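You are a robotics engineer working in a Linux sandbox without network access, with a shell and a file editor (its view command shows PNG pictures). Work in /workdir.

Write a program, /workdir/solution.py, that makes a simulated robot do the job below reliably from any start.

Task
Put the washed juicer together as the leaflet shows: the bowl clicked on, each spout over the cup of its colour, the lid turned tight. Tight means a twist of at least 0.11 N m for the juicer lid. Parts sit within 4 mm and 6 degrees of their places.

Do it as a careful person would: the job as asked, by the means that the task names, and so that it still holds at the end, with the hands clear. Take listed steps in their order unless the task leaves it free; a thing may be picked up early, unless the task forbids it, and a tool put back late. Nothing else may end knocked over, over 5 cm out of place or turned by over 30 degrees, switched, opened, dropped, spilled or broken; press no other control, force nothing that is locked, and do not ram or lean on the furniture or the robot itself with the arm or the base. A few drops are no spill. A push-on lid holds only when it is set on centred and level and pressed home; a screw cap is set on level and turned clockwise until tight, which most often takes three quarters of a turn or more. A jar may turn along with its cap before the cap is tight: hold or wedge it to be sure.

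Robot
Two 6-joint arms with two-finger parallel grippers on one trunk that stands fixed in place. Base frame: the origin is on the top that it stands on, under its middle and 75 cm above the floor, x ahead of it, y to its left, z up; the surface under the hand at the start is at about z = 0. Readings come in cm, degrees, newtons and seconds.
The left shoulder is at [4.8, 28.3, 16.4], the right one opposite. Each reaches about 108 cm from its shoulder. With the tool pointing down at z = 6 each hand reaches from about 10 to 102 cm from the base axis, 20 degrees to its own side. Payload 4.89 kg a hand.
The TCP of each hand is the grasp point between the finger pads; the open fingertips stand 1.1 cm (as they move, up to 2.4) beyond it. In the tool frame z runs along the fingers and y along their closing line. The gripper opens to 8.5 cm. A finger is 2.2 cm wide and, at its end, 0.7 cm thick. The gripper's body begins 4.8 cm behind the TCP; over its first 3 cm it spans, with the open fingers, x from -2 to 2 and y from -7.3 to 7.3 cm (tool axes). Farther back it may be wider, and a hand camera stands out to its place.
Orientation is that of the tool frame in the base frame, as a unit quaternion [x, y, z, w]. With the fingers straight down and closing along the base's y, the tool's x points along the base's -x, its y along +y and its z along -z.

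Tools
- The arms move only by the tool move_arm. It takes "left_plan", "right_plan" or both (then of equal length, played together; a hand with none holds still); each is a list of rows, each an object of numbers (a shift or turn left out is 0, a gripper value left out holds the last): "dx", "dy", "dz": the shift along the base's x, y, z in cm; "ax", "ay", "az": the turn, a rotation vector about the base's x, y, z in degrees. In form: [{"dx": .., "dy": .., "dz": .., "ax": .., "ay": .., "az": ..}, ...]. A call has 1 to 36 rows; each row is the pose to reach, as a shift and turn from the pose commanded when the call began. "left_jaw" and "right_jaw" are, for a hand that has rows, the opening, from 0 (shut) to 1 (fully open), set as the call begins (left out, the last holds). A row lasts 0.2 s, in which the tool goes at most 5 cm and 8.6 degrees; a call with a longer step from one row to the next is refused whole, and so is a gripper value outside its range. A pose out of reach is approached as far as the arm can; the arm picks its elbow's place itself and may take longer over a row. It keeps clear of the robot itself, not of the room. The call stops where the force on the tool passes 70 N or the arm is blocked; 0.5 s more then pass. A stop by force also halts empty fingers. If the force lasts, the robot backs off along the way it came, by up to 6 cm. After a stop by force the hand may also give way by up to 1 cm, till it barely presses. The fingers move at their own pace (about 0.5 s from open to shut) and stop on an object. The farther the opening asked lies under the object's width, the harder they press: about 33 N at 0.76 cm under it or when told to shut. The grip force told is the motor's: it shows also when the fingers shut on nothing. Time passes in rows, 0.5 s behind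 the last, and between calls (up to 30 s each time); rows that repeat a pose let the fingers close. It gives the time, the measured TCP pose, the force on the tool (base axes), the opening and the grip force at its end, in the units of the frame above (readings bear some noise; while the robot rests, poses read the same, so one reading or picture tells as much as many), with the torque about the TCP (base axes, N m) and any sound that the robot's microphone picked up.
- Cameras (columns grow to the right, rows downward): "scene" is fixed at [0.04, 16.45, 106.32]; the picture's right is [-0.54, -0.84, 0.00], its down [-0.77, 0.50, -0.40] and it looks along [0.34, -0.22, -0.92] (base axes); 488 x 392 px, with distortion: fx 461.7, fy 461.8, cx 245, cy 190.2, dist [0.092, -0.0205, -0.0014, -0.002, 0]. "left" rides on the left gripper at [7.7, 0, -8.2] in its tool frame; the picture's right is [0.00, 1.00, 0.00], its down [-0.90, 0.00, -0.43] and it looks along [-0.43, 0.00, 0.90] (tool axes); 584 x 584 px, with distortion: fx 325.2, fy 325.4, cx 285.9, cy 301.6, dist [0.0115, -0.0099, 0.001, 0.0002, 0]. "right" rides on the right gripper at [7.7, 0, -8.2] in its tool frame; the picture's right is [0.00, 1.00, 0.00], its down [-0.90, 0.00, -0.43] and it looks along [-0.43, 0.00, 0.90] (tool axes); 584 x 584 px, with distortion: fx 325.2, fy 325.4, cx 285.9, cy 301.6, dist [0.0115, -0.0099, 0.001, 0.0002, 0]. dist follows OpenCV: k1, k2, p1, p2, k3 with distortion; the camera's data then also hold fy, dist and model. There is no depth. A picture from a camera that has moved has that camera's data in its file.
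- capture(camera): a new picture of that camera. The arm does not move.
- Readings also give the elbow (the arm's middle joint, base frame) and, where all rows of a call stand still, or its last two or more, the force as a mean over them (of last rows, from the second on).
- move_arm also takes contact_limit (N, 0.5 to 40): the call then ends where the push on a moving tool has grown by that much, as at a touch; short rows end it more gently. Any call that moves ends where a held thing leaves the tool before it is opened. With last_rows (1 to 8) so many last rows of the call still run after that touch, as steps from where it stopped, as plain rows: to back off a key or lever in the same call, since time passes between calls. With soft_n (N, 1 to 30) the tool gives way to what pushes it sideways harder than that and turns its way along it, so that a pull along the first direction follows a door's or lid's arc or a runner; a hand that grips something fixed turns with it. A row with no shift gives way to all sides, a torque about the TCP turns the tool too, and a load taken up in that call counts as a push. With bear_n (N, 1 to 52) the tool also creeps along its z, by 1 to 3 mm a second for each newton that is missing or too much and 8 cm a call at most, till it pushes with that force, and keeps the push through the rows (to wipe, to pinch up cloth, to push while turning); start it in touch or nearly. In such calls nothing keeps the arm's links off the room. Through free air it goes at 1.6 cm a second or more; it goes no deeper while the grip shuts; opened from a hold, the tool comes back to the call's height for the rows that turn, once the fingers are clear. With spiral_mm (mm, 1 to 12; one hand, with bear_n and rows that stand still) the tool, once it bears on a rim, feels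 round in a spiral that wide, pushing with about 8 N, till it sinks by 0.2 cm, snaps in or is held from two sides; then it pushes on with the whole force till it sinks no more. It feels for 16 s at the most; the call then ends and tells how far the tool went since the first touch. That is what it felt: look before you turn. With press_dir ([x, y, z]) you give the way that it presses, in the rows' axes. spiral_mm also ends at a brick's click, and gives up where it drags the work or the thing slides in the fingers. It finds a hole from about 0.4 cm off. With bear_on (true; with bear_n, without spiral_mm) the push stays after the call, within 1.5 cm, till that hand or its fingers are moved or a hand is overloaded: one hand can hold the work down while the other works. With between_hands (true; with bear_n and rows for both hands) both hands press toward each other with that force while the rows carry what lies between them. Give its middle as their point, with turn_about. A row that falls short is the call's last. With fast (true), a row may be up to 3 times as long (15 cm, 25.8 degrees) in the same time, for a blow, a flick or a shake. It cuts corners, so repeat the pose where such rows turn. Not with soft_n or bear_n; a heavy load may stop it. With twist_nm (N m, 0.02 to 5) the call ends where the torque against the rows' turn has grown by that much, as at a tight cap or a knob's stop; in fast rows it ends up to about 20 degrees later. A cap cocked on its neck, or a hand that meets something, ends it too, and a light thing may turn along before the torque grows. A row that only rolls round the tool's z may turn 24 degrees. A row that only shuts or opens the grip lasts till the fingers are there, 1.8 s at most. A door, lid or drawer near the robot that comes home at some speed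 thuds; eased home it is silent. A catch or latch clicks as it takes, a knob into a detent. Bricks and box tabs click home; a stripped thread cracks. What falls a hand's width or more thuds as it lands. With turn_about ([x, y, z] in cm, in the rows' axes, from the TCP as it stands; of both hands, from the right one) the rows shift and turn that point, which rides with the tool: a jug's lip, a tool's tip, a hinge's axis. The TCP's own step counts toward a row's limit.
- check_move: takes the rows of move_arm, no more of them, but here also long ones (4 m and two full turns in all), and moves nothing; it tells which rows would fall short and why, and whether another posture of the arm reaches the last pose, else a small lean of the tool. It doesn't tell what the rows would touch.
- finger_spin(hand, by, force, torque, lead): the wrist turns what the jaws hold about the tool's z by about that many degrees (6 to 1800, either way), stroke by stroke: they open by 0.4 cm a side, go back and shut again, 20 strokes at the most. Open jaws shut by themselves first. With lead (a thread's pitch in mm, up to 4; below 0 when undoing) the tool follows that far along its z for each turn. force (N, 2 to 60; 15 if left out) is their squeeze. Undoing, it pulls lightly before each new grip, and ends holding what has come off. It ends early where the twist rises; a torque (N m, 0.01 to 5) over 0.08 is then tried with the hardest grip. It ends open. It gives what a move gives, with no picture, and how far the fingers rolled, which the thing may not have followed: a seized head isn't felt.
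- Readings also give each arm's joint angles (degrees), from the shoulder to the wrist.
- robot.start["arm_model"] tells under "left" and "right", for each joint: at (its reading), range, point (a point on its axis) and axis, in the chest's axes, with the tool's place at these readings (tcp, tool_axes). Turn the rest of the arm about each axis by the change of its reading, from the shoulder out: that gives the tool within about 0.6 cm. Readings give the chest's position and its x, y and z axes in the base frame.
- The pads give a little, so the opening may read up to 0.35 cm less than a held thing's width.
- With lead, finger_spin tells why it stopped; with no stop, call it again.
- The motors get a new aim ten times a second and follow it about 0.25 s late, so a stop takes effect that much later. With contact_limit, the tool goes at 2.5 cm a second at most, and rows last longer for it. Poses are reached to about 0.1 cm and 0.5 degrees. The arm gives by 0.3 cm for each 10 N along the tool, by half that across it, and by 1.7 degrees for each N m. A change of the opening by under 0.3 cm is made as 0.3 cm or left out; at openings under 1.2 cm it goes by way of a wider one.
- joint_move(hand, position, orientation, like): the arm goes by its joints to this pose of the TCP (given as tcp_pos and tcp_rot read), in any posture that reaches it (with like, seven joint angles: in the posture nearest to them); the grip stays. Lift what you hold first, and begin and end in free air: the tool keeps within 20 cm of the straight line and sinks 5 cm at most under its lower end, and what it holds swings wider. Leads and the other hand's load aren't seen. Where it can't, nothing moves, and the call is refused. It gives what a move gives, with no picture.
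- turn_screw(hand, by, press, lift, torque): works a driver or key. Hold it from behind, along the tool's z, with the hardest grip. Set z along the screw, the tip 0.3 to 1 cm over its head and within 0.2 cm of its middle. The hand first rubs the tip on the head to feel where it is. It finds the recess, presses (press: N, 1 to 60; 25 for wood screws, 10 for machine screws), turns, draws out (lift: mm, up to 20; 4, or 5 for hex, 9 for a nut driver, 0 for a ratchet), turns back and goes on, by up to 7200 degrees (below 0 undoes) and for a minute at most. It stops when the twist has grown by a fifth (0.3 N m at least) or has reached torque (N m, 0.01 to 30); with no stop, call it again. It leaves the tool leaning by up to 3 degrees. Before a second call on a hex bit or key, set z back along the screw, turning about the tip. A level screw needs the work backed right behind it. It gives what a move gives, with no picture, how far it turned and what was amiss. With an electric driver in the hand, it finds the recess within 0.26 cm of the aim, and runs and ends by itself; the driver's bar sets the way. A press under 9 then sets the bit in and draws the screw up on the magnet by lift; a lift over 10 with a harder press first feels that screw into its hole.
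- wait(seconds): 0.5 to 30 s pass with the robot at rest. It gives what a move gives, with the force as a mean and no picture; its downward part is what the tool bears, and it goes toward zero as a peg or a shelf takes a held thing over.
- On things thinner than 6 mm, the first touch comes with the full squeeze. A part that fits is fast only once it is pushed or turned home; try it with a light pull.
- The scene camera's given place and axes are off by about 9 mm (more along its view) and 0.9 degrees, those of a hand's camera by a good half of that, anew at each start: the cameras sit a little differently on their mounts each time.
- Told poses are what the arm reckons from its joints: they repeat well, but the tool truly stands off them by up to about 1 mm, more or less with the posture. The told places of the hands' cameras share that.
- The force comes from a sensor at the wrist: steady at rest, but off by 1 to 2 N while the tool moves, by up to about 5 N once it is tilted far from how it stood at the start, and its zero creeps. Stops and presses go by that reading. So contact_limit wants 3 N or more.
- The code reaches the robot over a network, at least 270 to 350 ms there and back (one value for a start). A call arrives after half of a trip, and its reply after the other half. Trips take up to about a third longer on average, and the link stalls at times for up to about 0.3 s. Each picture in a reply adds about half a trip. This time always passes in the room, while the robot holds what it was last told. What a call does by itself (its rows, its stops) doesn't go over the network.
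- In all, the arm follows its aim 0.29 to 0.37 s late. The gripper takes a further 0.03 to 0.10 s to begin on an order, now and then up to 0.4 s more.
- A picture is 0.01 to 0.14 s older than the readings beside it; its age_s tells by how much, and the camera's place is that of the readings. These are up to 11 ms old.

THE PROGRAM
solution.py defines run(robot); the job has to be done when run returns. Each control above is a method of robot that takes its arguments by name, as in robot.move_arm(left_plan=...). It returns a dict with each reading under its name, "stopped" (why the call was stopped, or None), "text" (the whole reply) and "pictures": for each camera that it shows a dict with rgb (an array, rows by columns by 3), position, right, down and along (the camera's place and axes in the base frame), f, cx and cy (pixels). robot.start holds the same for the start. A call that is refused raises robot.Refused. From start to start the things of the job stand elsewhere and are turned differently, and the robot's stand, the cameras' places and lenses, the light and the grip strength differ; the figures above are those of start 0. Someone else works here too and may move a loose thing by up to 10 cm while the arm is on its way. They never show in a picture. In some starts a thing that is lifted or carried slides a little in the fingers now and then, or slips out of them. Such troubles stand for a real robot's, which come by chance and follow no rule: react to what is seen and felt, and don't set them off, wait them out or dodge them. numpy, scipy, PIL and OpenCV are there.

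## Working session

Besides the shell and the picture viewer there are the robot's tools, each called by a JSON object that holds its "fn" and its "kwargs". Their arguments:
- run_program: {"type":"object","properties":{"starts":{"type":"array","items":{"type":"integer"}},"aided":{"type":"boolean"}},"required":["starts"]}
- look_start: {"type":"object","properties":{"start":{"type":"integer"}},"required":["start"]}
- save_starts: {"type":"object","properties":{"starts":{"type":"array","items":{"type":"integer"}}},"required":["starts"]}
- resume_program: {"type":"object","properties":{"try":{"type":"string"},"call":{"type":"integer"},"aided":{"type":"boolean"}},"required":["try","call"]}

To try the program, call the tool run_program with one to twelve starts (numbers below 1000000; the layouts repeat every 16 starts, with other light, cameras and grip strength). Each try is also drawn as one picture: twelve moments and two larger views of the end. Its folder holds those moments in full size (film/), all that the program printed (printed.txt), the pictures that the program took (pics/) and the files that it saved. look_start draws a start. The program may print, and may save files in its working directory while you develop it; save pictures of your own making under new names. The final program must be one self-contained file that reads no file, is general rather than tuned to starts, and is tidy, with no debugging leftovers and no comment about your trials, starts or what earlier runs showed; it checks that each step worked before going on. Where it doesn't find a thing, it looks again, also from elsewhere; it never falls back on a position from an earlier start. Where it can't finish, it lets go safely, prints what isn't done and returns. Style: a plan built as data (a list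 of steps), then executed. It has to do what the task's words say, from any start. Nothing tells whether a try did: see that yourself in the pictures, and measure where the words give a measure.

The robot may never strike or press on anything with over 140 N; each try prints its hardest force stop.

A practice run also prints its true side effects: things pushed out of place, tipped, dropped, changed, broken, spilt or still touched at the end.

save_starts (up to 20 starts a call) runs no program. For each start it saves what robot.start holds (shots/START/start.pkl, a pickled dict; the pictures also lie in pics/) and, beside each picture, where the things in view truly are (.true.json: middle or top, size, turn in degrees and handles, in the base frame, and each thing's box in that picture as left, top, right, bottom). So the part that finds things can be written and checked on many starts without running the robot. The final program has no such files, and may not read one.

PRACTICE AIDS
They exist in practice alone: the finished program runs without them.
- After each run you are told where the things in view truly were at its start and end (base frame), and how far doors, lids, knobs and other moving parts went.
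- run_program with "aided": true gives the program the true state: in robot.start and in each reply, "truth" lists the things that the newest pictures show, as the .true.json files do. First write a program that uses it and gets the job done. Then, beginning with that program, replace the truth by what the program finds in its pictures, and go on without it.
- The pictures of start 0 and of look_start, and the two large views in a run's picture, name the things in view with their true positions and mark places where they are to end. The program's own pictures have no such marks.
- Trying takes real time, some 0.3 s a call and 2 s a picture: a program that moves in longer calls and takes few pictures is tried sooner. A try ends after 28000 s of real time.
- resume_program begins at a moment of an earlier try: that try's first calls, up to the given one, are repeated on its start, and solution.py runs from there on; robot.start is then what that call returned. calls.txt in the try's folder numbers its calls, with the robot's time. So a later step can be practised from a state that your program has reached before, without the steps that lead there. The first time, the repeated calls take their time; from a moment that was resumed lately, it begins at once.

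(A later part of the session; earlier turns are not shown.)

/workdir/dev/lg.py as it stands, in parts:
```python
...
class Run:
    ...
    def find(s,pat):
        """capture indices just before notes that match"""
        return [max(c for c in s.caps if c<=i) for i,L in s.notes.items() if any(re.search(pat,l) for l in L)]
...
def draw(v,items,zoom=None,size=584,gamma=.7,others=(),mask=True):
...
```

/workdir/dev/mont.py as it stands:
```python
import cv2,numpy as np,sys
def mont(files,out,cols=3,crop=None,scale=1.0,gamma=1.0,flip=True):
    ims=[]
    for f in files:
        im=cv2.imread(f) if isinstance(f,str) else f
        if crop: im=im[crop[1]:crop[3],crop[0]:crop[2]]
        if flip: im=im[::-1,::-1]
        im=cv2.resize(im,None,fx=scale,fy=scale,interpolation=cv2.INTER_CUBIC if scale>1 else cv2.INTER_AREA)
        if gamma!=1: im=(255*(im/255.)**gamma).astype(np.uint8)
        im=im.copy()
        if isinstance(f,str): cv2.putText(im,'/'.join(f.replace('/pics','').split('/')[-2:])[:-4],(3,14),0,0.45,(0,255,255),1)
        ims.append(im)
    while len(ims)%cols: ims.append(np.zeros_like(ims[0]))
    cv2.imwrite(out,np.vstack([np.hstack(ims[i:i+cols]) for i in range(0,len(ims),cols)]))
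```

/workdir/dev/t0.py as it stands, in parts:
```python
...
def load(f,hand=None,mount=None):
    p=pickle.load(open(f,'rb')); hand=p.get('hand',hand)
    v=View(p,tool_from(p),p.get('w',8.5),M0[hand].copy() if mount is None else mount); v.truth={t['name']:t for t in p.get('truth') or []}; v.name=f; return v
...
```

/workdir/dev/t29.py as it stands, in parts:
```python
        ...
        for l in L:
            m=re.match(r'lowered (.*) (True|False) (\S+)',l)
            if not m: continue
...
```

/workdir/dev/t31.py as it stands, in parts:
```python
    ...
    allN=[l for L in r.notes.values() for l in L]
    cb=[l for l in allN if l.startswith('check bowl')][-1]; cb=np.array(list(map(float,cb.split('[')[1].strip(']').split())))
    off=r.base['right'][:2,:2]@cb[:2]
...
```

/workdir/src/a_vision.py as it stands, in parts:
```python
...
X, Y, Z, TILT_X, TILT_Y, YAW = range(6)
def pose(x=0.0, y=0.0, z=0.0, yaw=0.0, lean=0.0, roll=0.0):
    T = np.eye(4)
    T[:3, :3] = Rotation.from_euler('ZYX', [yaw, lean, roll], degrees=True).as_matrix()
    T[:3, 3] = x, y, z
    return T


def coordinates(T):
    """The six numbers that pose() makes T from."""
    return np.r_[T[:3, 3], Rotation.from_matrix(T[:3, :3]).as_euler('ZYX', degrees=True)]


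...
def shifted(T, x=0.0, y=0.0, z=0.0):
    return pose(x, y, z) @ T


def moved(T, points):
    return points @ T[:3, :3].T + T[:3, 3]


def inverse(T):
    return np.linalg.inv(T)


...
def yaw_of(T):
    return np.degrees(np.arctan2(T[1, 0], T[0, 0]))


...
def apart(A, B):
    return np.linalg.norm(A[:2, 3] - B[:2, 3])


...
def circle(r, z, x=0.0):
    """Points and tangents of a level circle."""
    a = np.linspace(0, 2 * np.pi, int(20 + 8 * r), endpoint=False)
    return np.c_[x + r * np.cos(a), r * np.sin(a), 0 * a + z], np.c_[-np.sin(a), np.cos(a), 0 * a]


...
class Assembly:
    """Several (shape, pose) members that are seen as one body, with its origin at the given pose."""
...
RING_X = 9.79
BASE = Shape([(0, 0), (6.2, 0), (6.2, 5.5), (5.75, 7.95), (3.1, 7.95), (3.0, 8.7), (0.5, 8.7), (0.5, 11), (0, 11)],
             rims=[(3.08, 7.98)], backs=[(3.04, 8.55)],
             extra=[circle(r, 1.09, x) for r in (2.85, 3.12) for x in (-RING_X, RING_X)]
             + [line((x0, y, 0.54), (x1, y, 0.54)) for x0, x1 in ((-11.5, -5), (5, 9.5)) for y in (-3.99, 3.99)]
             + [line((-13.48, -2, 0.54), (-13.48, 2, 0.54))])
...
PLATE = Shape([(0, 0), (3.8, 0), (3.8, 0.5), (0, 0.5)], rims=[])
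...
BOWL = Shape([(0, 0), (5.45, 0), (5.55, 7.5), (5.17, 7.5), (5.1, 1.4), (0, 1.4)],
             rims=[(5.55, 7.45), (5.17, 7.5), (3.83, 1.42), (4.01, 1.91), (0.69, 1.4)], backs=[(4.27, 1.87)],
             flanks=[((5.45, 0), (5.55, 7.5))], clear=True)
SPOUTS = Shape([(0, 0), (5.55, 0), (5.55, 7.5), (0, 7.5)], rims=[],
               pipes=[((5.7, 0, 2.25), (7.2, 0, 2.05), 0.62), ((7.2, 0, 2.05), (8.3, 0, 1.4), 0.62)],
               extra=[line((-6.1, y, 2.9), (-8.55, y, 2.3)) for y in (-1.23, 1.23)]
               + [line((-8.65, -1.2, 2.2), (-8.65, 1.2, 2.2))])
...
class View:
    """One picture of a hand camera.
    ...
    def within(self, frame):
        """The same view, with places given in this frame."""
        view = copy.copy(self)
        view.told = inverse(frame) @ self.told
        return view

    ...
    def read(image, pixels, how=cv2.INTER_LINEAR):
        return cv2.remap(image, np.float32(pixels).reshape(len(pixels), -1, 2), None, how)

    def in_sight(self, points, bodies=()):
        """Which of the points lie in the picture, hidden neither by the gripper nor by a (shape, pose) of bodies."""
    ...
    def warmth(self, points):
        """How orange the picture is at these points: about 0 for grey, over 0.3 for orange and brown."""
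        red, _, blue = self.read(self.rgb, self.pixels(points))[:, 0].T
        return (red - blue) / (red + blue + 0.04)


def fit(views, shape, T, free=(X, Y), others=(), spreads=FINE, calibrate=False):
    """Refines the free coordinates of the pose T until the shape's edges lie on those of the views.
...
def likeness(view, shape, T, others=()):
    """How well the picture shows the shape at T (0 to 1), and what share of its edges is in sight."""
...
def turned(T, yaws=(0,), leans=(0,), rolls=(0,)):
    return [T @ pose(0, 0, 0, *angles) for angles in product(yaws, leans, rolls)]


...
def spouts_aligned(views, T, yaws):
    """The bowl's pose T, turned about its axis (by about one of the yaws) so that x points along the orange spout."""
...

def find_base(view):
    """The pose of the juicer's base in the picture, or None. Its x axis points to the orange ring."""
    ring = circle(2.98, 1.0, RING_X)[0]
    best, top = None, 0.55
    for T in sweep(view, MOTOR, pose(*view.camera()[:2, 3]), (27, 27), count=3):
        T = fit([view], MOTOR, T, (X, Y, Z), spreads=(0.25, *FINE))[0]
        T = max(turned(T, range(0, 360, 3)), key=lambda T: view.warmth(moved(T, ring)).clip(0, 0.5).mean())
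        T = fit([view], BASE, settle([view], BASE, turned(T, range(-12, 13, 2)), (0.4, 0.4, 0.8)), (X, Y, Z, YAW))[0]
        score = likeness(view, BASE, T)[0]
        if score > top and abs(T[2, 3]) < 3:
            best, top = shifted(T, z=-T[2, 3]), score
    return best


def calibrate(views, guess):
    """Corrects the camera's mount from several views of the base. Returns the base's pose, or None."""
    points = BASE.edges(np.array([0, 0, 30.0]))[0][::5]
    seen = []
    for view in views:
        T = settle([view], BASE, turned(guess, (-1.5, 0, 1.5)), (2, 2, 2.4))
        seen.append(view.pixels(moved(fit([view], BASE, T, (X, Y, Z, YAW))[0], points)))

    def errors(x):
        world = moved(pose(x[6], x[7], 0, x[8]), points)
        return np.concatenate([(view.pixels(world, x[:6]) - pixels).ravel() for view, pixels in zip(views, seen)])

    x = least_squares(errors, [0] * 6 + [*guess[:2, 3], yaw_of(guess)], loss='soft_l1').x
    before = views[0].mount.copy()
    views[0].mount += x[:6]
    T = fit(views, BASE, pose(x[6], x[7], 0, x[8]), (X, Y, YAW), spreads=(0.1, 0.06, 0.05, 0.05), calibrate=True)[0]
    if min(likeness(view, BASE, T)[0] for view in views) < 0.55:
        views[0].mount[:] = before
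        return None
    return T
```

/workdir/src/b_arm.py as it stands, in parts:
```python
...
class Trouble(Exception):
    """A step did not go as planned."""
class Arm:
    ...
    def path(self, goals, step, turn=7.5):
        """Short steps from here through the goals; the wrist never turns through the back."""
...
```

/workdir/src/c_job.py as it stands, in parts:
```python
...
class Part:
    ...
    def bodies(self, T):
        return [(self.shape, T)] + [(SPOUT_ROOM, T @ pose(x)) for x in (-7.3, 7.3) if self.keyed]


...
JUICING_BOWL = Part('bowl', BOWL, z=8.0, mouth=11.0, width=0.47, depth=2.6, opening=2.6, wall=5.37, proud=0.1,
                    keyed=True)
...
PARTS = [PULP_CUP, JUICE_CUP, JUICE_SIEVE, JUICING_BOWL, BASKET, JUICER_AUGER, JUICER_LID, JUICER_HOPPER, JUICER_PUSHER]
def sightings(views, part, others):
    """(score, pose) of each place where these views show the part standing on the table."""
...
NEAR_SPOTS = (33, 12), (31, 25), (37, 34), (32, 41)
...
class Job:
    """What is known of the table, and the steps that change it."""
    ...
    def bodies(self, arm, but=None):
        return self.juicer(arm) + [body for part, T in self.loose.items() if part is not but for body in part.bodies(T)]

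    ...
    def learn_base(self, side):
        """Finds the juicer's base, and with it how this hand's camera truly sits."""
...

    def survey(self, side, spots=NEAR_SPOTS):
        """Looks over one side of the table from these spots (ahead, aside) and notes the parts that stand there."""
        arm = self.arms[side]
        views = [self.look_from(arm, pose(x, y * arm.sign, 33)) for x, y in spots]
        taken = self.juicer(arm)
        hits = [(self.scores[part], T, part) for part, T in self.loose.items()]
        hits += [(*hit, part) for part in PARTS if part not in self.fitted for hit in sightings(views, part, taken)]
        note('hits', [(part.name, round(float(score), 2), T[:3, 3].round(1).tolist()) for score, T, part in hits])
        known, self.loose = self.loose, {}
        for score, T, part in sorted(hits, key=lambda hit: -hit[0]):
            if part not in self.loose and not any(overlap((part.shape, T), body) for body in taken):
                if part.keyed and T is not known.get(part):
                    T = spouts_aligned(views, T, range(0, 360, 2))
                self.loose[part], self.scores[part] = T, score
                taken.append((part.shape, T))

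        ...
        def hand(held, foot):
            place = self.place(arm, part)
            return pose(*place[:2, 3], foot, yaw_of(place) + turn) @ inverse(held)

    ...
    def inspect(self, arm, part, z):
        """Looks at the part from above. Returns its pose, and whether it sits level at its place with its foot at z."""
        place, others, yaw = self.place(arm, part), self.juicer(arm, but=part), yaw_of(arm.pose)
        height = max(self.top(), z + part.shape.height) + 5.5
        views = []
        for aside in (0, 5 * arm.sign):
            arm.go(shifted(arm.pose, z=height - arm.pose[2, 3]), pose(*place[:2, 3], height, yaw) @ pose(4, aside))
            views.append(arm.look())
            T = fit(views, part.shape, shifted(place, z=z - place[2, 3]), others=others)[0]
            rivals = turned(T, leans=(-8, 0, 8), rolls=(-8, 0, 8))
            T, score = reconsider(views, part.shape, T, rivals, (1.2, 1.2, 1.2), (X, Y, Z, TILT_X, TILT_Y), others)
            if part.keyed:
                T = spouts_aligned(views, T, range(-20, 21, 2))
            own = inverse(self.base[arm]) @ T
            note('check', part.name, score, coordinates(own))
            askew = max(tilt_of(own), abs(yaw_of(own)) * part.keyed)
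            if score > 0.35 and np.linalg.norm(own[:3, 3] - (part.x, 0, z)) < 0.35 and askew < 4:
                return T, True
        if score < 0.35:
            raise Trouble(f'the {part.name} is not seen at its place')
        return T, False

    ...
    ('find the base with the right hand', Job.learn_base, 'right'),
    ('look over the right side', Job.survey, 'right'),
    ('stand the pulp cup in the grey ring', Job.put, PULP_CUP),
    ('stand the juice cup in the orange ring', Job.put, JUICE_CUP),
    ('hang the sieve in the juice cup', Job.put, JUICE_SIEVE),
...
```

View /tmp/a.png

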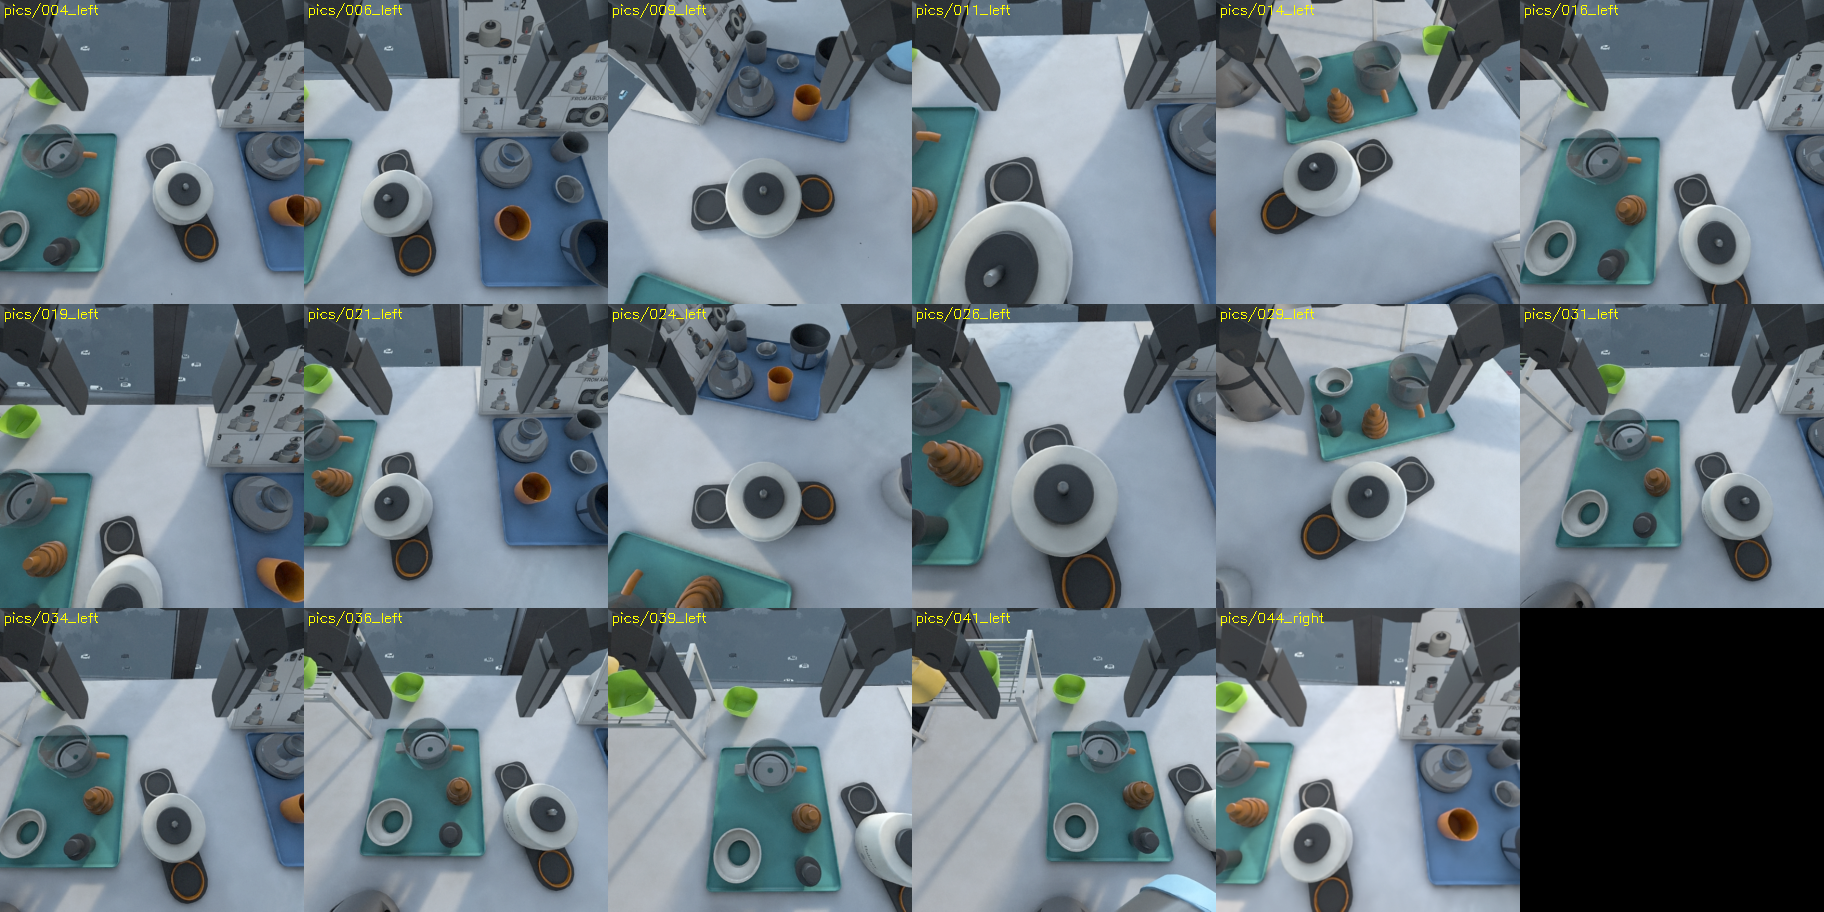

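```bash
cd /workdir; cat > dev/raw.py <<'E'
"""views from the pics folder of an unaided run"""
from lg import *
import json
def pic(f):
    j=json.load(open(f[:-3]+'json')); j['rgb']=cv2.imread(f)[:,:,::-1].copy(); return j
class Raw:
    def __init__(s,d):
        s.d='/workdir/runs/'+d; s.M={h:np.zeros(6) for h in('left','right')}
        s.files=sorted(f for f in glob.glob(s.d+'/pics/*.png') if 'scene' not in f)
        s.seat=pose(-7.7,0,8.2); s.seat[:3,:3]=Rotation.from_matrix(np.array([[0,1,0],[.9025,0,.4307],[.4307,0,-.9025]]).T).as_matrix()
    def of(s,h): return [f for f in s.files if f.endswith(h+'.png') and not f.split('/')[-1].startswith('000')]
    def view(s,f,w=8.5):
        if isinstance(f,int): f=[g for g in s.files if g.split('/')[-1].startswith('%03d'%f)][0]
        h=f[:-4].split('_')[-1]; return View(pic(f),w,s.seat,s.M[h])
E
cat > dev/t40.py <<'E'
from raw import *
R=Raw('028_start119')
g=find_base(R.view(19)); print(coordinates(g))
B=calibrate([R.view(i) for i in (21,24,26,29,31)],g); print(coordinates(B),R.M)
V=[R.view(i) for i in (34,36,39,41)]
taken=[(BASE,B)]+[(PLATE,B@pose(x)) for x in(-RING_X,RING_X)]
for sc,T in sightings(V,JUICING_BOWL,taken):
    print(sc,coordinates(T)); T2=spouts_aligned(V,T,range(0,360,2)); print(coordinates(T2))
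    vs=[v.within(T) for v in V]; tube=np.array([(x,0,3.9-.2*x) for x in np.arange(6,8.1,.5)])
    for y in (86,88,90,92,94,266,268,270,272,274):
        t=pose(yaw=y); p=moved(t,tube)
        print(y,np.array([np.prod(likeness(v,SPOUTS,t)) for v in vs]),np.array([(v.warmth(p).clip(0,.5)*v.in_sight(p)).mean() for v in vs]))
E
cd dev; python3 t40.py
```

```text
[27.    8.63  0.   15.62  0.    0.  ]
[26.86  8.69  0.   16.29  0.    0.  ] {'left': array([-0.42, -0.08,  0.2 ,  0.28,  0.69,  0.5 ]), 'right': array([0., 0., 0., 0., 0., 0.])}
0.6804153512385424 [43.39 32.38  0.4   0.    0.    0.  ]
[ 43.39  32.38   0.4  -90.89   0.     0.  ]
86 [0.11 0.4  0.26 0.27] [0. 0. 0. 0.]
88 [0.25 0.5  0.26 0.34] [0. 0. 0. 0.]
90 [0.21 0.41 0.25 0.27] [0. 0. 0. 0.]
92 [0.21 0.36 0.27 0.22] [0. 0. 0. 0.]
94 [0.19 0.26 0.21 0.14] [0. 0. 0. 0.]
266 [0.71 0.62 0.54 0.61] [0.48 0.47 0.41 0.29]
268 [0.83 0.84 0.85 0.84] [0.48 0.47 0.4  0.28]
270 [0.8  0.86 0.85 0.84] [0.48 0.46 0.4  0.25]
272 [0.72 0.71 0.74 0.68] [0.35 0.32 0.32 0.15]
274 [0.66 0.56 0.59 0.48] [0.16 0.11 0.11 0.02]
```

```bash
cd /workdir; ls runs | cut -d_ -f1 | uniq -c; nproc; cat > dev/t41.py <<'E'
from raw import *
import os
from multiprocessing import Pool
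def col(v,T):
    ring=moved(T,circle(2.98,1.0,RING_X)[0]); return (v.warmth(ring).clip(0,.5)*v.in_sight(ring)).mean()
def one(d):
    R=Raw(d); out={}; s=d
    for h in('left','right'):
        F=R.of(h); v0=R.view(F[0]); g=find_base(v0)
        if g is None: s+=f' {h} none'; continue
        s+=f' | {h} first {col(v0,g):.2f}/{col(v0,g@pose(yaw=180)):.2f}'
        V=[R.view(f) for f in F[1:6]]; B=calibrate(V,g)
        if B is None: s+=' calib none'; continue
        out[h]=B; s+=f' ring {np.mean([col(v,B) for v in V]):.2f}/{np.mean([col(v,B@pose(yaw=180)) for v in V]):.2f}'
    if len(out)==2: s+=' diff %.2f'%max(apart(out['left']@pose(x),out['right']@pose(x)) for x in(-RING_X,RING_X))
    return s
if __name__=='__main__':
    D=sorted(d for d in os.listdir('/workdir/runs') if d[:3] in('023','024','025','027','028') and len(glob.glob(f'/workdir/runs/{d}/pics/*.png'))>40)
    with Pool(os.cpu_count()) as p:
        for s in p.imap(one,D): print(s,flush=True)
E
cd dev; OMP_NUM_THREADS=1 timeout 560 python3 t41.py
```

```text
     12 012
      3 018
     12 019
      1 020
      1 021
      1 022
     12 023
     12 024
      8 025
      2 026
     12 027
     12 028
2
023_start32 | left first 0.30/0.00 ring 0.30/0.00 | right first 0.21/0.00 ring 0.27/0.00 diff 0.10
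023_start37 | left first 0.32/0.00 ring 0.44/0.00 | right first 0.32/0.00 ring 0.45/0.00 diff 0.23
023_start39 | left first 0.46/0.00 ring 0.43/0.00 | right first 0.47/0.00 ring 0.44/0.00 diff 0.10
023_start45 | left first 0.08/0.00 ring 0.28/0.00 | right first 0.27/0.00 ring 0.29/0.00 diff 0.07
023_start46 | left first 0.16/0.00 ring 0.27/0.00 | right first 0.19/0.00 ring 0.28/0.00 diff 0.05
023_start47 | left first 0.19/0.00 ring 0.42/0.00 | right first 0.22/0.00 ring 0.43/0.00 diff 0.05
023_start49 | left first 0.50/0.01 ring 0.46/0.01 | right first 0.49/0.00 ring 0.45/0.00 diff 0.08
023_start50 | left first 0.28/0.00 ring 0.27/0.00 | right first 0.37/0.00 ring 0.27/0.00 diff 0.05
023_start51 | left first 0.48/0.00 ring 0.45/0.00 | right first 0.43/0.00 ring 0.42/0.00 diff 0.14
023_start52 | left first 0.05/0.00 ring 0.30/0.00 | right first 0.04/0.00 ring 0.27/0.00 diff 0.12
023_start54 | left first 0.46/0.00 ring 0.43/0.00 | right first 0.41/0.00 ring 0.43/0.00 diff 0.02
023_start56 | left first 0.19/0.00 ring 0.37/0.00 | right first 0.24/0.00 ring 0.36/0.00 diff 0.06
024_start57 | left first 0.24/0.00 ring 0.34/0.00 | right first 0.33/0.00 ring 0.38/0.00 diff 0.05
024_start58 | left first 0.18/0.00 ring 0.27/0.00 | right first 0.31/0.00 ring 0.26/0.00 diff 0.05
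024_start59 | left first 0.09/0.00 ring 0.32/0.00 | right first 0.29/0.00 ring 0.34/0.00 diff 0.14
024_start60 | left first 0.25/0.00 ring 0.25/0.00 | right first 0.25/0.00 ring 0.27/0.00 diff 0.22
024_start61 | left first 0.19/0.00 ring 0.29/0.00 | right first 0.12/0.00 ring 0.30/0.00 diff 0.07
024_start62 | left first 0.19/0.00 ring 0.28/0.00 | right first 0.20/0.00 ring 0.26/0.00 diff 0.07
024_start63 | left first 0.23/0.00 ring 0.43/0.00 | right first 0.14/0.00 ring 0.44/0.00 diff 0.03
024_start64 | left first 0.19/0.00 ring 0.30/0.00 | right first 0.26/0.00 ring 0.29/0.00 diff 0.06
024_start65 | left first 0.34/0.00 ring 0.42/0.00 | right first 0.47/0.00 ring 0.43/0.00 diff 0.02
024_start69 | left first 0.34/0.00 ring 0.44/0.00 | right first 0.39/0.00 ring 0.44/0.00 diff 0.05
024_start70 | left first 0.48/0.00 ring 0.45/0.00 | right first 0.44/0.00 ring 0.45/0.00 diff 0.23
024_start71 | left first 0.44/0.00 ring 0.40/0.00 | right first 0.47/0.00 ring 0.40/0.00 diff 0.07
025_start72 | left first 0.27/0.00 ring 0.39/0.00 | right first 0.29/0.00 ring 0.38/0.00 diff 0.03
025_start73 | left first 0.33/0.00 ring 0.38/0.00 | right first 0.21/0.00 ring 0.38/0.00 diff 0.13
025_start74 | left first 0.25/0.00 ring 0.26/0.00 | right first 0.33/0.00 ring 0.26/0.00 diff 0.12
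025_start77 | left first 0.20/0.00 ring 0.27/0.00 | right first 0.11/0.00 ring 0.27/0.00 diff 0.03
025_start79 | left first 0.24/0.00 ring 0.44/0.00 | right first 0.20/0.00 ring 0.45/0.00 diff 0.05
025_start82 | left first 0.34/0.00 ring 0.30/0.00 | right first 0.37/0.00 ring 0.29/0.00 diff 0.03
025_start83 | left first 0.46/0.00 ring 0.42/0.00 | right first 0.43/0.00 ring 0.43/0.00 diff 0.10
025_start84 | left first 0.06/0.00 ring 0.34/0.00 | right first 0.10/0.00 ring 0.33/0.00 diff 0.09
027_start100 | left first 0.18/0.00 ring 0.35/0.00 | right first 0.26/0.02 ring 0.38/0.02 diff 0.05
027_start101 | left first 0.31/0.00 ring 0.44/0.00 | right first 0.23/0.00 ring 0.44/0.00 diff 0.15
027_start102 | left first 0.37/0.00 ring 0.44/0.00 | right first 0.41/0.00 ring 0.44/0.00 diff 0.03
027_start103 | left first 0.45/0.00 ring 0.41/0.00 | right first 0.47/0.00 ring 0.44/0.00 diff 0.05
027_start104 | left first 0.27/0.00 ring 0.39/0.00 | right first 0.35/0.00 ring 0.40/0.00 diff 0.06
027_start105 | left first 0.39/0.00 ring 0.37/0.00 | right first 0.25/0.00 ring 0.37/0.00 diff 0.15
027_start106 | left first 0.36/0.00 ring 0.36/0.00 | right first 0.38/0.00 ring 0.37/0.00 diff 0.11
027_start107 | left first 0.17/0.00 ring 0.38/0.00 | right first 0.30/0.01 ring 0.39/0.01 diff 0.12
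027_start96 | left first 0.34/0.00 ring 0.34/0.00 | right first 0.33/0.00 ring 0.38/0.00 diff 0.06
027_start97 | left first 0.48/0.00 ring 0.45/0.00 | right first 0.49/0.00 ring 0.46/0.00 diff 0.03
027_start98 | left first 0.33/0.00 ring 0.25/0.00 | right first 0.40/0.00 ring 0.30/0.00 diff 0.10
027_start99 | left first 0.39/0.01 ring 0.44/0.02 | right first 0.50/0.04 ring 0.45/0.04 diff 0.14
028_start108 | left first 0.31/0.00 ring 0.30/0.00 | right first 0.32/0.00 ring 0.30/0.00 diff 0.07
028_start109 | left first 0.21/0.00 ring 0.29/0.00 | right first 0.22/0.00 ring 0.29/0.00 diff 0.06
028_start110 | left first 0.31/0.00 ring 0.36/0.00 | right first 0.32/0.00 ring 0.38/0.00 diff 0.04
028_start111 | left first 0.16/0.00 ring 0.40/0.00 | right first 0.15/0.00 ring 0.43/0.00 diff 0.10
028_start112 | left first 0.31/0.00 ring 0.29/0.00 | right first 0.30/0.00 ring 0.27/0.00 diff 0.05
028_start113 | left first 0.44/0.00 ring 0.44/0.00 | right first 0.47/0.00 ring 0.45/0.00 diff 0.08
028_start114 | left first 0.40/0.00 ring 0.30/0.00 | right first 0.44/0.00 ring 0.31/0.00 diff 0.06
028_start115 | left first 0.43/0.00 ring 0.42/0.00 | right first 0.45/0.00 ring 0.43/0.00 diff 0.04
028_start116 | left first 0.11/0.00 ring 0.31/0.00 | right first 0.17/0.00 ring 0.32/0.00 diff 0.02
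028_start117 | left first 0.27/0.00 ring 0.43/0.00 | right first 0.38/0.00 ring 0.43/0.00 diff 0.05
028_start118 | left first 0.48/0.01 ring 0.45/0.00 | right first 0.50/0.00 ring 0.44/0.00 diff 0.04
028_start119 | left first 0.45/0.00 calib none | right first 0.33/0.00 ring 0.44/0.00
```

```bash
cd /workdir; grep -h "snap" runs/02[3-6]*/trace.txt | sed 's/.*F=\(\[[^]]*\]\).*\({.*}\)/\1 \2/' | cut -c1-110 | awk '{print $4,$5}' | sort | uniq -c; grep -n "note(" src/*.py | head -30
```

```text
     29 {'bear_n': 22}
      4 {'bear_n': 32}
src/a_vision.py:424:    note('reconsider', kept, new, coordinates(inverse(expected) @ rival))
src/a_vision.py:450:    note('relocate', score(T), score(best), coordinates(inverse(T) @ best))
src/b_arm.py:103:        note('shut', self.width)
src/c_job.py:182:                    note('base', side, coordinates(base), arm.mount)
src/c_job.py:194:        note('hits', [(part.name, round(float(score), 2), T[:3, 3].round(1).tolist()) for score, T, part in hits])
src/c_job.py:221:        note('confirm', part.name, score, coordinates(T), T[:2, 3] - before[:2, 3])
src/c_job.py:283:                note('grip', part.name, arm.side, cost, lean, side, [int(p) for p in pair], len(reached))
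src/c_job.py:328:            note('juicer', score, share)
src/c_job.py:337:            note('lowered', part.name, bool(stopped), gap, arm.pose[:2, 3] - hand(held, rest)[:2, 3], arm.width)
src/c_job.py:367:            note('check', part.name, score, coordinates(own))
src/c_job.py:397:            note('close', arm.width, arm.wrench)
src/c_job.py:400:        note('close', arm.width, arm.wrench)
src/c_job.py:422:            note('turn', arm.wrench)
```

```bash
cd /workdir; cp -r src /tmp/src_v1; python3 - <<'E'
import re
p='src/a_vision.py'; s=open(p).read()
s=s.replace('''def find_base(view):
    """The pose of the juicer's base in the picture, or None. Its x axis points to the orange ring."""
    ring = circle(2.98, 1.0, RING_X)[0]
    best, top = None, 0.55
''','''def ring_warmth(views, T):
    """How orange these views show the ring to which the x axis of the base at T points."""
    ring = moved(T, circle(2.98, 1.0, RING_X)[0])
    return np.mean([view.warmth(ring).clip(0, 0.5) for view in views])


def find_base(view):
    """The pose of the juicer's base in the picture, or None."""
    best, top = None, 0.55
''')
s=s.replace('''        T = max(turned(T, range(0, 360, 3)), key=lambda T: view.warmth(moved(T, ring)).clip(0, 0.5).mean())
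''','''        T = max(turned(T, range(0, 360, 3)), key=lambda T: ring_warmth([view], T))
''')
s=s.replace('''    """Corrects the camera's mount from several views of the base. Returns the base's pose, or None."""
''','''    """Corrects the camera's mount from views of the base. Returns its pose (x toward the orange ring), or None."""
''')
s=s.replace('''    T = fit(views, BASE, pose(x[6], x[7], 0, x[8]), (X, Y, YAW), spreads=(0.1, 0.06, 0.05, 0.05), calibrate=True)[0]
    if min(likeness(view, BASE, T)[0] for view in views) < 0.55:
''','''    T = max(turned(pose(x[6], x[7], 0, x[8]), (0, 180)), key=lambda T: ring_warmth(views, T))
    T = fit(views, BASE, T, (X, Y, YAW), spreads=(0.1, 0.06, 0.05, 0.05), calibrate=True)[0]
    if min(likeness(view, BASE, T)[0] for view in views) < 0.55 or ring_warmth(views, T) < 0.1:
''')
open(p,'w').write(s)
p='src/c_job.py'; s=open(p).read()
s=s.replace('''    def survey(self, side, spots=NEAR_SPOTS):''','''    def compare_bases(self):
        """Has both hands look for the base anew unless they agree on where its rings are."""
        left, right = self.base.values()
        if max(apart(left @ pose(x), right @ pose(x)) for x in (-RING_X, RING_X)) > 0.6:
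            for side in self.arms:
                self.learn_base(side)
            raise Trouble('the hands found the base at different places')

    def survey(self, side, spots=NEAR_SPOTS):''')
s=s.replace('''T = spouts_aligned(views, T, range(-20, 21, 2))''','''T = spouts_aligned(views, T, range(0, 360, 2))''')
s=s.replace('''    ('look over the right side', Job.survey, 'right'),
''','''    ('look over the right side', Job.survey, 'right'),
    ('make sure where the base stands', Job.compare_bases),
''')
open(p,'w').write(s)
E
diff -r /tmp/src_v1 src; grep -h relocate runs/0*/trace.txt | head; cat > dev/t42.py <<'E'
from raw import *
R=Raw('028_start119')
g=find_base(R.view(19)); print(coordinates(g))
V=[R.view(i) for i in (21,24,26,29,31)]
B=calibrate(V,g); print(coordinates(B),R.M,ring_warmth(V,B))
for i in (168,176):
    v=R.view(i,2.4); T=fit([v],BOWL,B@pose(z=8.1))[0]; t=time.time(); print(i,coordinates(inverse(B)@spouts_aligned([v],T,range(0,360,2))),time.time()-t)
import os
for d in sorted(os.listdir('/workdir/runs')):
    if d[:3] in('019','023','024','025','026') and os.path.exists(f'/workdir/runs/{d}/log.pkl'):
        r=Run(d); s=d
        for i in r.find('check bowl'):
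            v=r.view(i); B=r.base[v.side]; T=fit([v],BOWL,B@pose(z=8.05))[0]
            s+=' %.1f/%.1f'%tuple(yaw_of(inverse(B)@spouts_aligned([v],T,y)) for y in(range(0,360,2),range(-20,21,2)))
        print(s,flush=True)
E
cd dev; timeout 560 python3 t42.py
```

```text
diff -r /tmp/src_v1/a_vision.py src/a_vision.py
453a454,459
> def ring_warmth(views, T):
>     """How orange these views show the ring to which the x axis of the base at T points."""
>     ring = moved(T, circle(2.98, 1.0, RING_X)[0])
>     return np.mean([view.warmth(ring).clip(0, 0.5) for view in views])
> 
> 
455,456c461
<     """The pose of the juicer's base in the picture, or None. Its x axis points to the orange ring."""
<     ring = circle(2.98, 1.0, RING_X)[0]
---
>     """The pose of the juicer's base in the picture, or None."""
460c465
<         T = max(turned(T, range(0, 360, 3)), key=lambda T: view.warmth(moved(T, ring)).clip(0, 0.5).mean())
---
>         T = max(turned(T, range(0, 360, 3)), key=lambda T: ring_warmth([view], T))
469c474
<     """Corrects the camera's mount from several views of the base. Returns the base's pose, or None."""
---
>     """Corrects the camera's mount from views of the base. Returns its pose (x toward the orange ring), or None."""
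483,484c488,490
<     T = fit(views, BASE, pose(x[6], x[7], 0, x[8]), (X, Y, YAW), spreads=(0.1, 0.06, 0.05, 0.05), calibrate=True)[0]
<     if min(likeness(view, BASE, T)[0] for view in views) < 0.55:
---
>     T = max(turned(pose(x[6], x[7], 0, x[8]), (0, 180)), key=lambda T: ring_warmth(views, T))
>     T = fit(views, BASE, T, (X, Y, YAW), spreads=(0.1, 0.06, 0.05, 0.05), calibrate=True)[0]
>     if min(likeness(view, BASE, T)[0] for view in views) < 0.55 or ring_warmth(views, T) < 0.1:
diff -r /tmp/src_v1/c_job.py src/c_job.py
186a187,194
>     def compare_bases(self):
>         """Has both hands look for the base anew unless they agree on where its rings are."""
>         left, right = self.base.values()
>         if max(apart(left @ pose(x), right @ pose(x)) for x in (-RING_X, RING_X)) > 0.6:
>             for side in self.arms:
>                 self.learn_base(side)
>             raise Trouble('the hands found the base at different places')
> 
365c373
<                 T = spouts_aligned(views, T, range(-20, 21, 2))
---
>                 T = spouts_aligned(views, T, range(0, 360, 2))
491a500
>     ('make sure where the base stands', Job.compare_bases),
[27.    8.63  0.   15.62  0.    0.  ]
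[  26.85    8.69    0.   -163.71    0.      0.  ] {'left': array([-0.42, -0.09,  0.21,  0.26,  0.7 ,  0.5 ]), 'right': array([0., 0., 0., 0., 0., 0.])} 0.41925716
168 [  0.     0.05   8.1  178.91   0.     0.  ] 0.08027768135070801
176 [ -0.02   0.06   8.1  179.07   0.     0.  ] 0.08600926399230957
019_start32 -0.1/-0.1 -1.4/-1.4
019_start33 -0.1/-0.1 -0.0/-0.0
019_start34 0.1/0.1 0.5/0.5
019_start35 1.1/1.1 0.1/0.1
019_start36 1.3/1.3 1.4/1.4
019_start37 0.2/0.2 0.0/0.0
019_start39 -0.1/-0.1 -0.4/-0.4
019_start40 -1.6/-1.6 -0.0/-0.0
019_start41 -0.8/-0.8 -0.8/-0.8
019_start42 -0.1/-0.1 -0.1/-0.1
019_start43 1.4/1.4 1.2/1.2
019_start44 164.5/-0.6 164.5/-0.8
023_start32 -1.0/-1.0 -1.0/-1.0
023_start37 0.5/0.5 0.3/0.3
023_start39 -0.0/-0.0 -0.2/-0.2
023_start45 0.9/0.9 0.1/0.1
023_start46 -1.2/-1.2 -0.9/-0.9
023_start47 0.6/0.6 0.4/0.4
023_start49 0.2/0.2 0.1/0.1
023_start50 1.2/1.2 -0.1/-0.1
023_start51 0.7/0.7 0.5/0.5
023_start52 0.8/0.8 0.7/0.7
023_start54 0.9/0.9 0.8/0.8
023_start56 0.2/0.2 0.2/0.2
024_start57 0.3/0.3 0.3/0.3
024_start58 0.3/0.3 0.4/0.4
024_start59 0.9/0.9 0.8/0.8
024_start60 -0.7/-0.7 163.3/-1.4
024_start61 0.4/0.4 0.0/0.0
024_start62 0.1/0.1 -0.2/-0.2
024_start63 0.6/0.6 0.9/0.9
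024_start64
024_start65 -0.2/-0.2 0.1/0.1
024_start69 0.4/0.4 0.2/0.2
024_start70 0.4/0.4 0.2/0.2
024_start71 -0.0/-0.0 -0.1/-0.1
025_start72 0.3/0.3 0.1/0.1
025_start73 0.1/0.1 0.1/0.1
025_start74 0.1/0.1 -0.7/-0.7
025_start77 0.7/0.7 0.9/0.9
025_start79 1.3/1.3 1.2/1.2
025_start82 0.6/0.6 0.7/0.7
025_start83 0.9/0.9 -0.2/-0.2
025_start84 1.2/1.2 0.1/0.1
026_start64 -1.3/-1.3 0.3/0.3
026_start75 1.2/1.2 1.2/1.2
```

```bash
cd /workdir/dev; cat > t43.py <<'E'
from raw import *
ims=[]
tube=np.array([(x,0,3.9-.2*x) for x in np.arange(6,8.1,.5)])
for d in('019_start44','024_start60'):
    r=Run(d)
    for i in r.find('check bowl'):
        v=r.view(i); B=r.base[v.side]; T=fit([v],BOWL,B@pose(z=8.05))[0]
        ims.append(draw(v,[(SPOUTS,T),(SPOUTS,T@pose(yaw=164))]))
        for y in(0,164,180):
            t=T@pose(yaw=y); p=moved(t,tube); print(d,i,y,likeness(v,SPOUTS,t),v.warmth(p),v.in_sight(p))
mont(ims,'/tmp/a.png',cols=4,scale=.8)
E
python3 t43.py
```

```text
019_start44 124 0 (0.7623889446258545, np.float64(0.5454545454545454)) [0.08 0.21 0.24 0.24 0.22] [ True  True  True  True  True]
019_start44 124 164 (0.6553158760070801, np.float64(1.0)) [-0.03 -0.1  -0.07 -0.09 -0.11] [ True  True  True  True  True]
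019_start44 124 180 (-0.031179634854197502, np.float64(1.0)) [-0.04 -0.09 -0.08 -0.08 -0.08] [ True  True  True  True  True]
019_start44 129 0 (0.7347610473632813, np.float64(0.45454545454545453)) [0.12 0.21 0.24 0.21 0.23] [ True  True  True  True  True]
019_start44 129 164 (0.5993504524230957, np.float64(1.0)) [-0.03 -0.08 -0.07 -0.09 -0.07] [ True  True  True  True  True]
019_start44 129 180 (-0.04886866733431816, np.float64(1.0)) [-0.03 -0.09 -0.07 -0.08 -0.07] [ True  True  True  True  True]
024_start60 124 0 (0.5923802057902018, np.float64(1.0)) [0.03 0.16 0.17 0.17 0.08] [ True  True  True  True  True]
024_start60 124 164 (0.5777934224982011, np.float64(1.0)) [-0.19 -0.22 -0.23 -0.21 -0.21] [ True  True  True  True  True]
024_start60 124 180 (-0.10389561653137207, np.float64(1.0)) [-0.18 -0.15 -0.16 -0.16 -0.15] [ True  True  True  True  True]
024_start60 130 0 (0.3339042663574219, np.float64(0.6666666666666666)) [0.08 0.15 0.17 0.13 0.11] [ True  True  True  True  True]
024_start60 130 164 (0.5819367832607694, np.float64(1.0)) [-0.19 -0.18 -0.19 -0.18 -0.18] [ True  True  True  True  True]
024_start60 130 180 (0.01603965957959493, np.float64(1.0)) [-0.18 -0.15 -0.15 -0.17 -0.16] [ True  True  True  True  True]
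```

View /tmp/a.png

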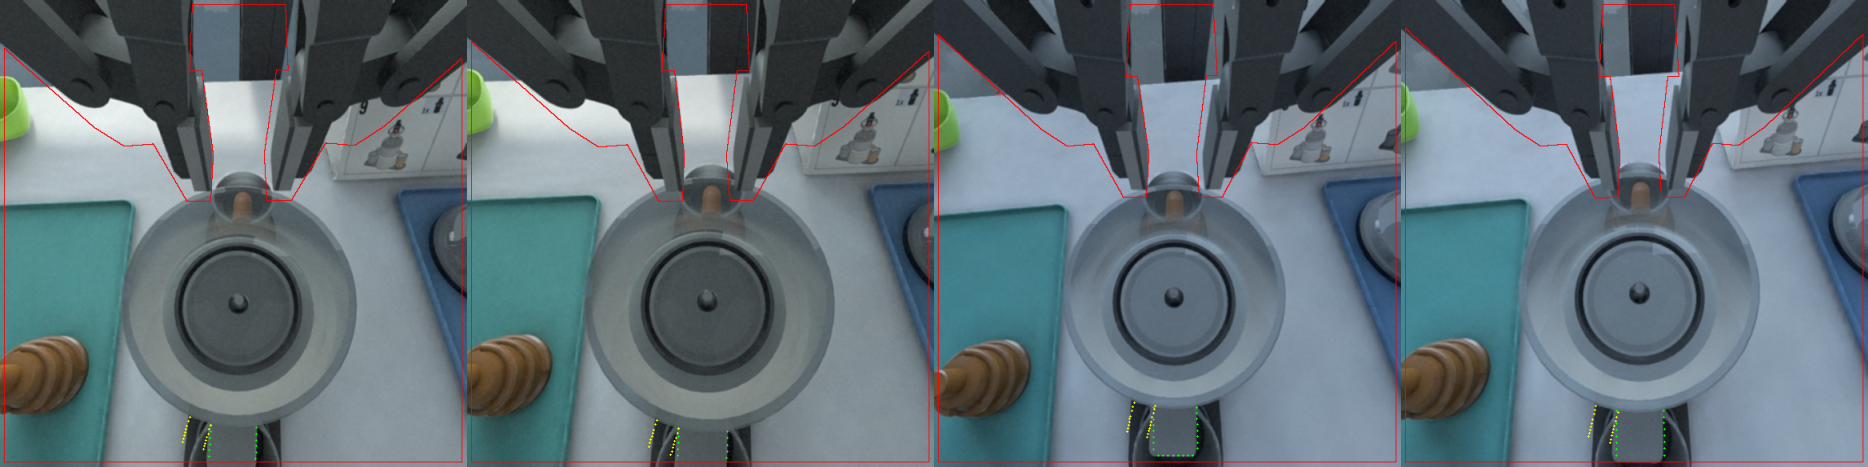

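```bash
cd /workdir; sed -i 's/T = spouts_aligned(views, T, range(0, 360, 2))\n                own/X/' src/c_job.py; python3 - <<'E'
p='src/c_job.py'; s=open(p).read()
old='''            if part.keyed:
                T = spouts_aligned(views, T, range(0, 360, 2))
'''
assert s.count(old)==1
s=s.replace(old,old.replace('range(0, 360, 2)','range(-20, 21, 2)'))
open(p,'w').write(s)
E
diff /tmp/src_v1/c_job.py src/c_job.py; sed -n 60,100p runs/025_start84/trace.txt | cut -c1-170; cat > dev/t44.py <<'E'
from raw import *
import os
from multiprocessing import Pool
def one(d):
    r=Run(d); out=[]; fitted=[]
    for i,L in sorted(r.notes.items()):
        for l in L:
            m=re.match(r'lowered (.*) (True|False)',l)
            if m:
                part=[p for p in PARTS if p.name==m[1]][0]
                cs=[c for c in r.caps if c<=i][-2:]
                row=[]
                for c in cs:
                    v=r.view(c); B=r.base[v.side]; hv=r.view(cs[1]).hand
                    held=inverse(hv)@(B@pose(part.x,0,part.mouth+1.2))
                    mem=[(BASE,B)]+[(PLATE,B@pose(x)) for x in(-RING_X,RING_X)]+[b for p in PARTS[:PARTS.index(part)] for b in p.bodies(B@pose(p.x,0,p.z))]
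                    A=Assembly(mem,B); oth=[(part.shape,v.hand@held)]
                    row+=[*likeness(v,A,B,oth),likeness(v,A,shifted(B,4,3),oth)[0]]
                out.append((part.name,row))
    return out
if __name__=='__main__':
    D=sorted(d for d in os.listdir('/workdir/runs') if d[:3] in('023','024','025','026') and os.path.exists(f'/workdir/runs/{d}/log.pkl'))
    with Pool(2) as p: O=sum(p.map(one,D),[])
    for p in PARTS:
        A=np.array([r for n,r in O if n==p.name]); print(p.name,len(A),'min',A.min(0),'med',np.median(A,0),'max',A.max(0))
E
cd dev; OMP_NUM_THREADS=1 timeout 560 python3 t44.py
```

```text
186a187,194
>     def compare_bases(self):
>         """Has both hands look for the base anew unless they agree on where its rings are."""
>         left, right = self.base.values()
>         if max(apart(left @ pose(x), right @ pose(x)) for x in (-RING_X, RING_X)) > 0.6:
>             for side in self.arms:
>                 self.learn_base(side)
>             raise Trouble('the hands found the base at different places')
> 
491a500
>     ('make sure where the base stands', Job.compare_bases),
52 t=106.5 r p=[45.16, -44.08, 14.13] yaw=-0.1 F=[0.1, -0.9, -2.1] T=[0.14, 0.02, 0.0] w=5.76 {'contact_limit': 15} 
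53 capture 
   # reconsider 0.67 0.67 [-0. -0.  0. -0.  0.  0.]
54 t=110.6 r p=[38.96, -0.69, 19.24] yaw=4.6 F=[0.4, -0.8, -0.9] T=[0.12, 0.06, 0.0] w=5.76 {} 
55 capture 
   # reconsider 0.88 0.89 [ 0.    0.   -0.    0.    0.03  0.  ]
   # juicer 0.97 0.72
56 t=113.0 r p=[32.95, -1.08, 11.57] yaw=4.0 F=[0.8, -0.9, -1.1] T=[0.13, 0.1, 0.01] w=5.76 {} 
57 capture 
   # reconsider 0.85 0.85 [-0.   -0.    0.    0.    0.02  0.  ]
58 t=114.6 r p=[32.96, -1.09, 11.6] yaw=4.5 F=[1.3, 0.2, -0.8] T=[-0.04, 0.18, 0.0] w=5.76 {} 
59 t=119.3 r p=[32.94, -1.14, 7.27] yaw=4.5 F=[-0.2, -1.1, -0.4] T=[0.16, -0.03, 0.0] w=5.76 {'contact_limit': 4} 
60 t=121.8 r p=[32.95, -1.13, 6.55] yaw=4.5 F=[0.0, -0.6, -0.7] T=[0.08, 0.02, 0.0] w=5.76 {'contact_limit': 4} stopped in row 8 (right hand): the force on the tool chang
   # lowered pulp cup True -0.04 [ 0.01 -0.02] 5.76
61 t=123.7 r p=[32.95, -1.13, 6.54] yaw=4.5 F=[0.1, -0.2, -0.9] T=[0.04, 0.0, 0.0] w=7.6 {'right_jaw': 0.89} 
62 t=125.5 r p=[36.96, -0.82, 16.52] yaw=4.4 F=[-0.8, -1.1, -0.7] T=[0.15, -0.13, -0.02] w=7.6 {} 
63 capture 
   # reconsider 0.93 0.93 [-0.06 -0.02  0.17 -0.    0.46 -0.26]
   # check pulp cup 0.93 [-9.8  -0.05  0.7   0.    0.    0.  ]
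64 check_move every row is in reach
65 check_move every row is in reach
   # grip juice cup right 5.26 0 0 [0, 15] 2
66 t=129.8 r p=[31.7, -25.17, 10.33] yaw=-0.2 F=[0.3, -0.3, -0.1] T=[0.05, 0.05, -0.01] w=7.6 {'right_jaw': 0.89} 
67 capture 
   # confirm juice cup 0.89 [ 31.69 -25.23   0.41   0.     0.     0.  ] [-0.03 -0.02]
68 t=131.5 r p=[31.66, -25.27, 10.31] yaw=-0.2 F=[0.4, -0.9, -0.5] T=[0.13, 0.07, 0.0] w=7.6 {} 
69 t=134.6 r p=[31.74, -25.19, 6.13] yaw=0.3 F=[0.4, -0.7, -0.4] T=[0.11, 0.05, -0.01] w=7.6 {'contact_limit': 5} 
70 capture 
   # confirm juice cup 0.88 [ 31.72 -25.22   0.35   0.     0.     0.  ] [0.04 0.02]
71 t=137.1 r p=[31.75, -25.19, 6.14] yaw=0.3 F=[-0.1, -1.2, -0.2] T=[0.17, -0.02, -0.01] w=6.21 {'right_jaw': 0.73} 
72 t=139.1 r p=[31.75, -25.19, 6.14] yaw=0.3 F=[-0.3, -1.1, -0.2] T=[0.16, -0.04, -0.01] w=5.71 {'right_jaw': 0.67} 
73 t=141.0 r p=[31.75, -25.19, 6.17] yaw=0.3 F=[-0.1, -1.1, -0.2] T=[0.15, -0.01, -0.01] w=5.64 {'right_jaw': 0.0} 
   # shut 5.64
74 t=145.1 r p=[31.63, -25.28, 14.09] yaw=-0.1 F=[0.4, -0.9, -1.7] T=[0.12, 0.07, -0.02] w=5.64 {'contact_limit': 15} 
75 capture 
   # reconsider 0.85 0.85 [-0. -0. -0. -0.  0.  0.]
76 t=148.9 r p=[58.22, -4.22, 19.25] yaw=4.2 F=[0.1, -0.7, -0.4] T=[0.1, 0.01, -0.01] w=5.64 {} 
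77 capture 
   # reconsider 0.88 0.88 [-0.   -0.    0.    0.    0.01  0.  ]
   # juicer 0.98 0.44
78 t=151.3 r p=[52.35, -4.78, 11.46] yaw=4.6 F=[0.2, 0.1, -0.5] T=[-0.02, 0.02, -0.01] w=5.64 {} 
pulp cup 34 min [ 0.92  0.6  -0.3   0.86  0.44 -0.25] med [ 0.97  0.65 -0.14  0.91  0.6  -0.1 ] max [ 0.98  0.74 -0.03  0.97  0.7   0.06]
juice cup 34 min [ 0.91  0.4  -0.17  0.5   0.3  -0.12] med [ 0.97  0.42 -0.11  0.87  0.34 -0.06] max [0.98 0.51 0.09 0.94 0.76 0.05]
sieve 37 min [ 0.84  0.49 -0.14  0.69  0.42 -0.14] med [ 0.93  0.54 -0.09  0.79  0.49 -0.04] max [ 0.97  0.72 -0.02  0.88  0.68  0.32]
bowl 33 min [ 0.78  0.26 -0.14  0.61  0.41 -0.22] med [ 0.88  0.42 -0.05  0.73  0.44 -0.09] max [0.93 0.53 0.19 0.86 0.54 0.11]
strainer basket 33 min [ 0.71  0.74 -0.13  0.67  0.56 -0.17] med [ 0.77  0.83 -0.06  0.77  0.73 -0.1 ] max [ 0.84  0.96 -0.    0.82  0.81 -0.04]
auger 33 min [ 0.77  0.63 -0.14  0.73  0.81 -0.13] med [ 0.83  0.77 -0.09  0.78  0.84 -0.06] max [ 0.87  0.96 -0.    0.83  0.92  0.13]
lid 33 min [ 0.72  0.56 -0.24  0.65  0.24 -0.23] med [ 0.81  0.63 -0.11  0.72  0.27 -0.03] max [ 0.86  0.82 -0.01  0.78  0.37  0.15]
hopper 33 min [ 0.66  0.58 -0.06  0.61  0.44 -0.17] med [ 0.78  0.81 -0.01  0.72  0.78 -0.08] max [0.83 0.99 0.1  0.81 0.85 0.12]
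pusher 39 min [ 0.65  0.66 -0.2   0.67  0.62 -0.13] med [ 0.77  0.95 -0.1   0.76  0.85 -0.04] max [0.85 1.   0.01 0.81 0.89 0.06]
```

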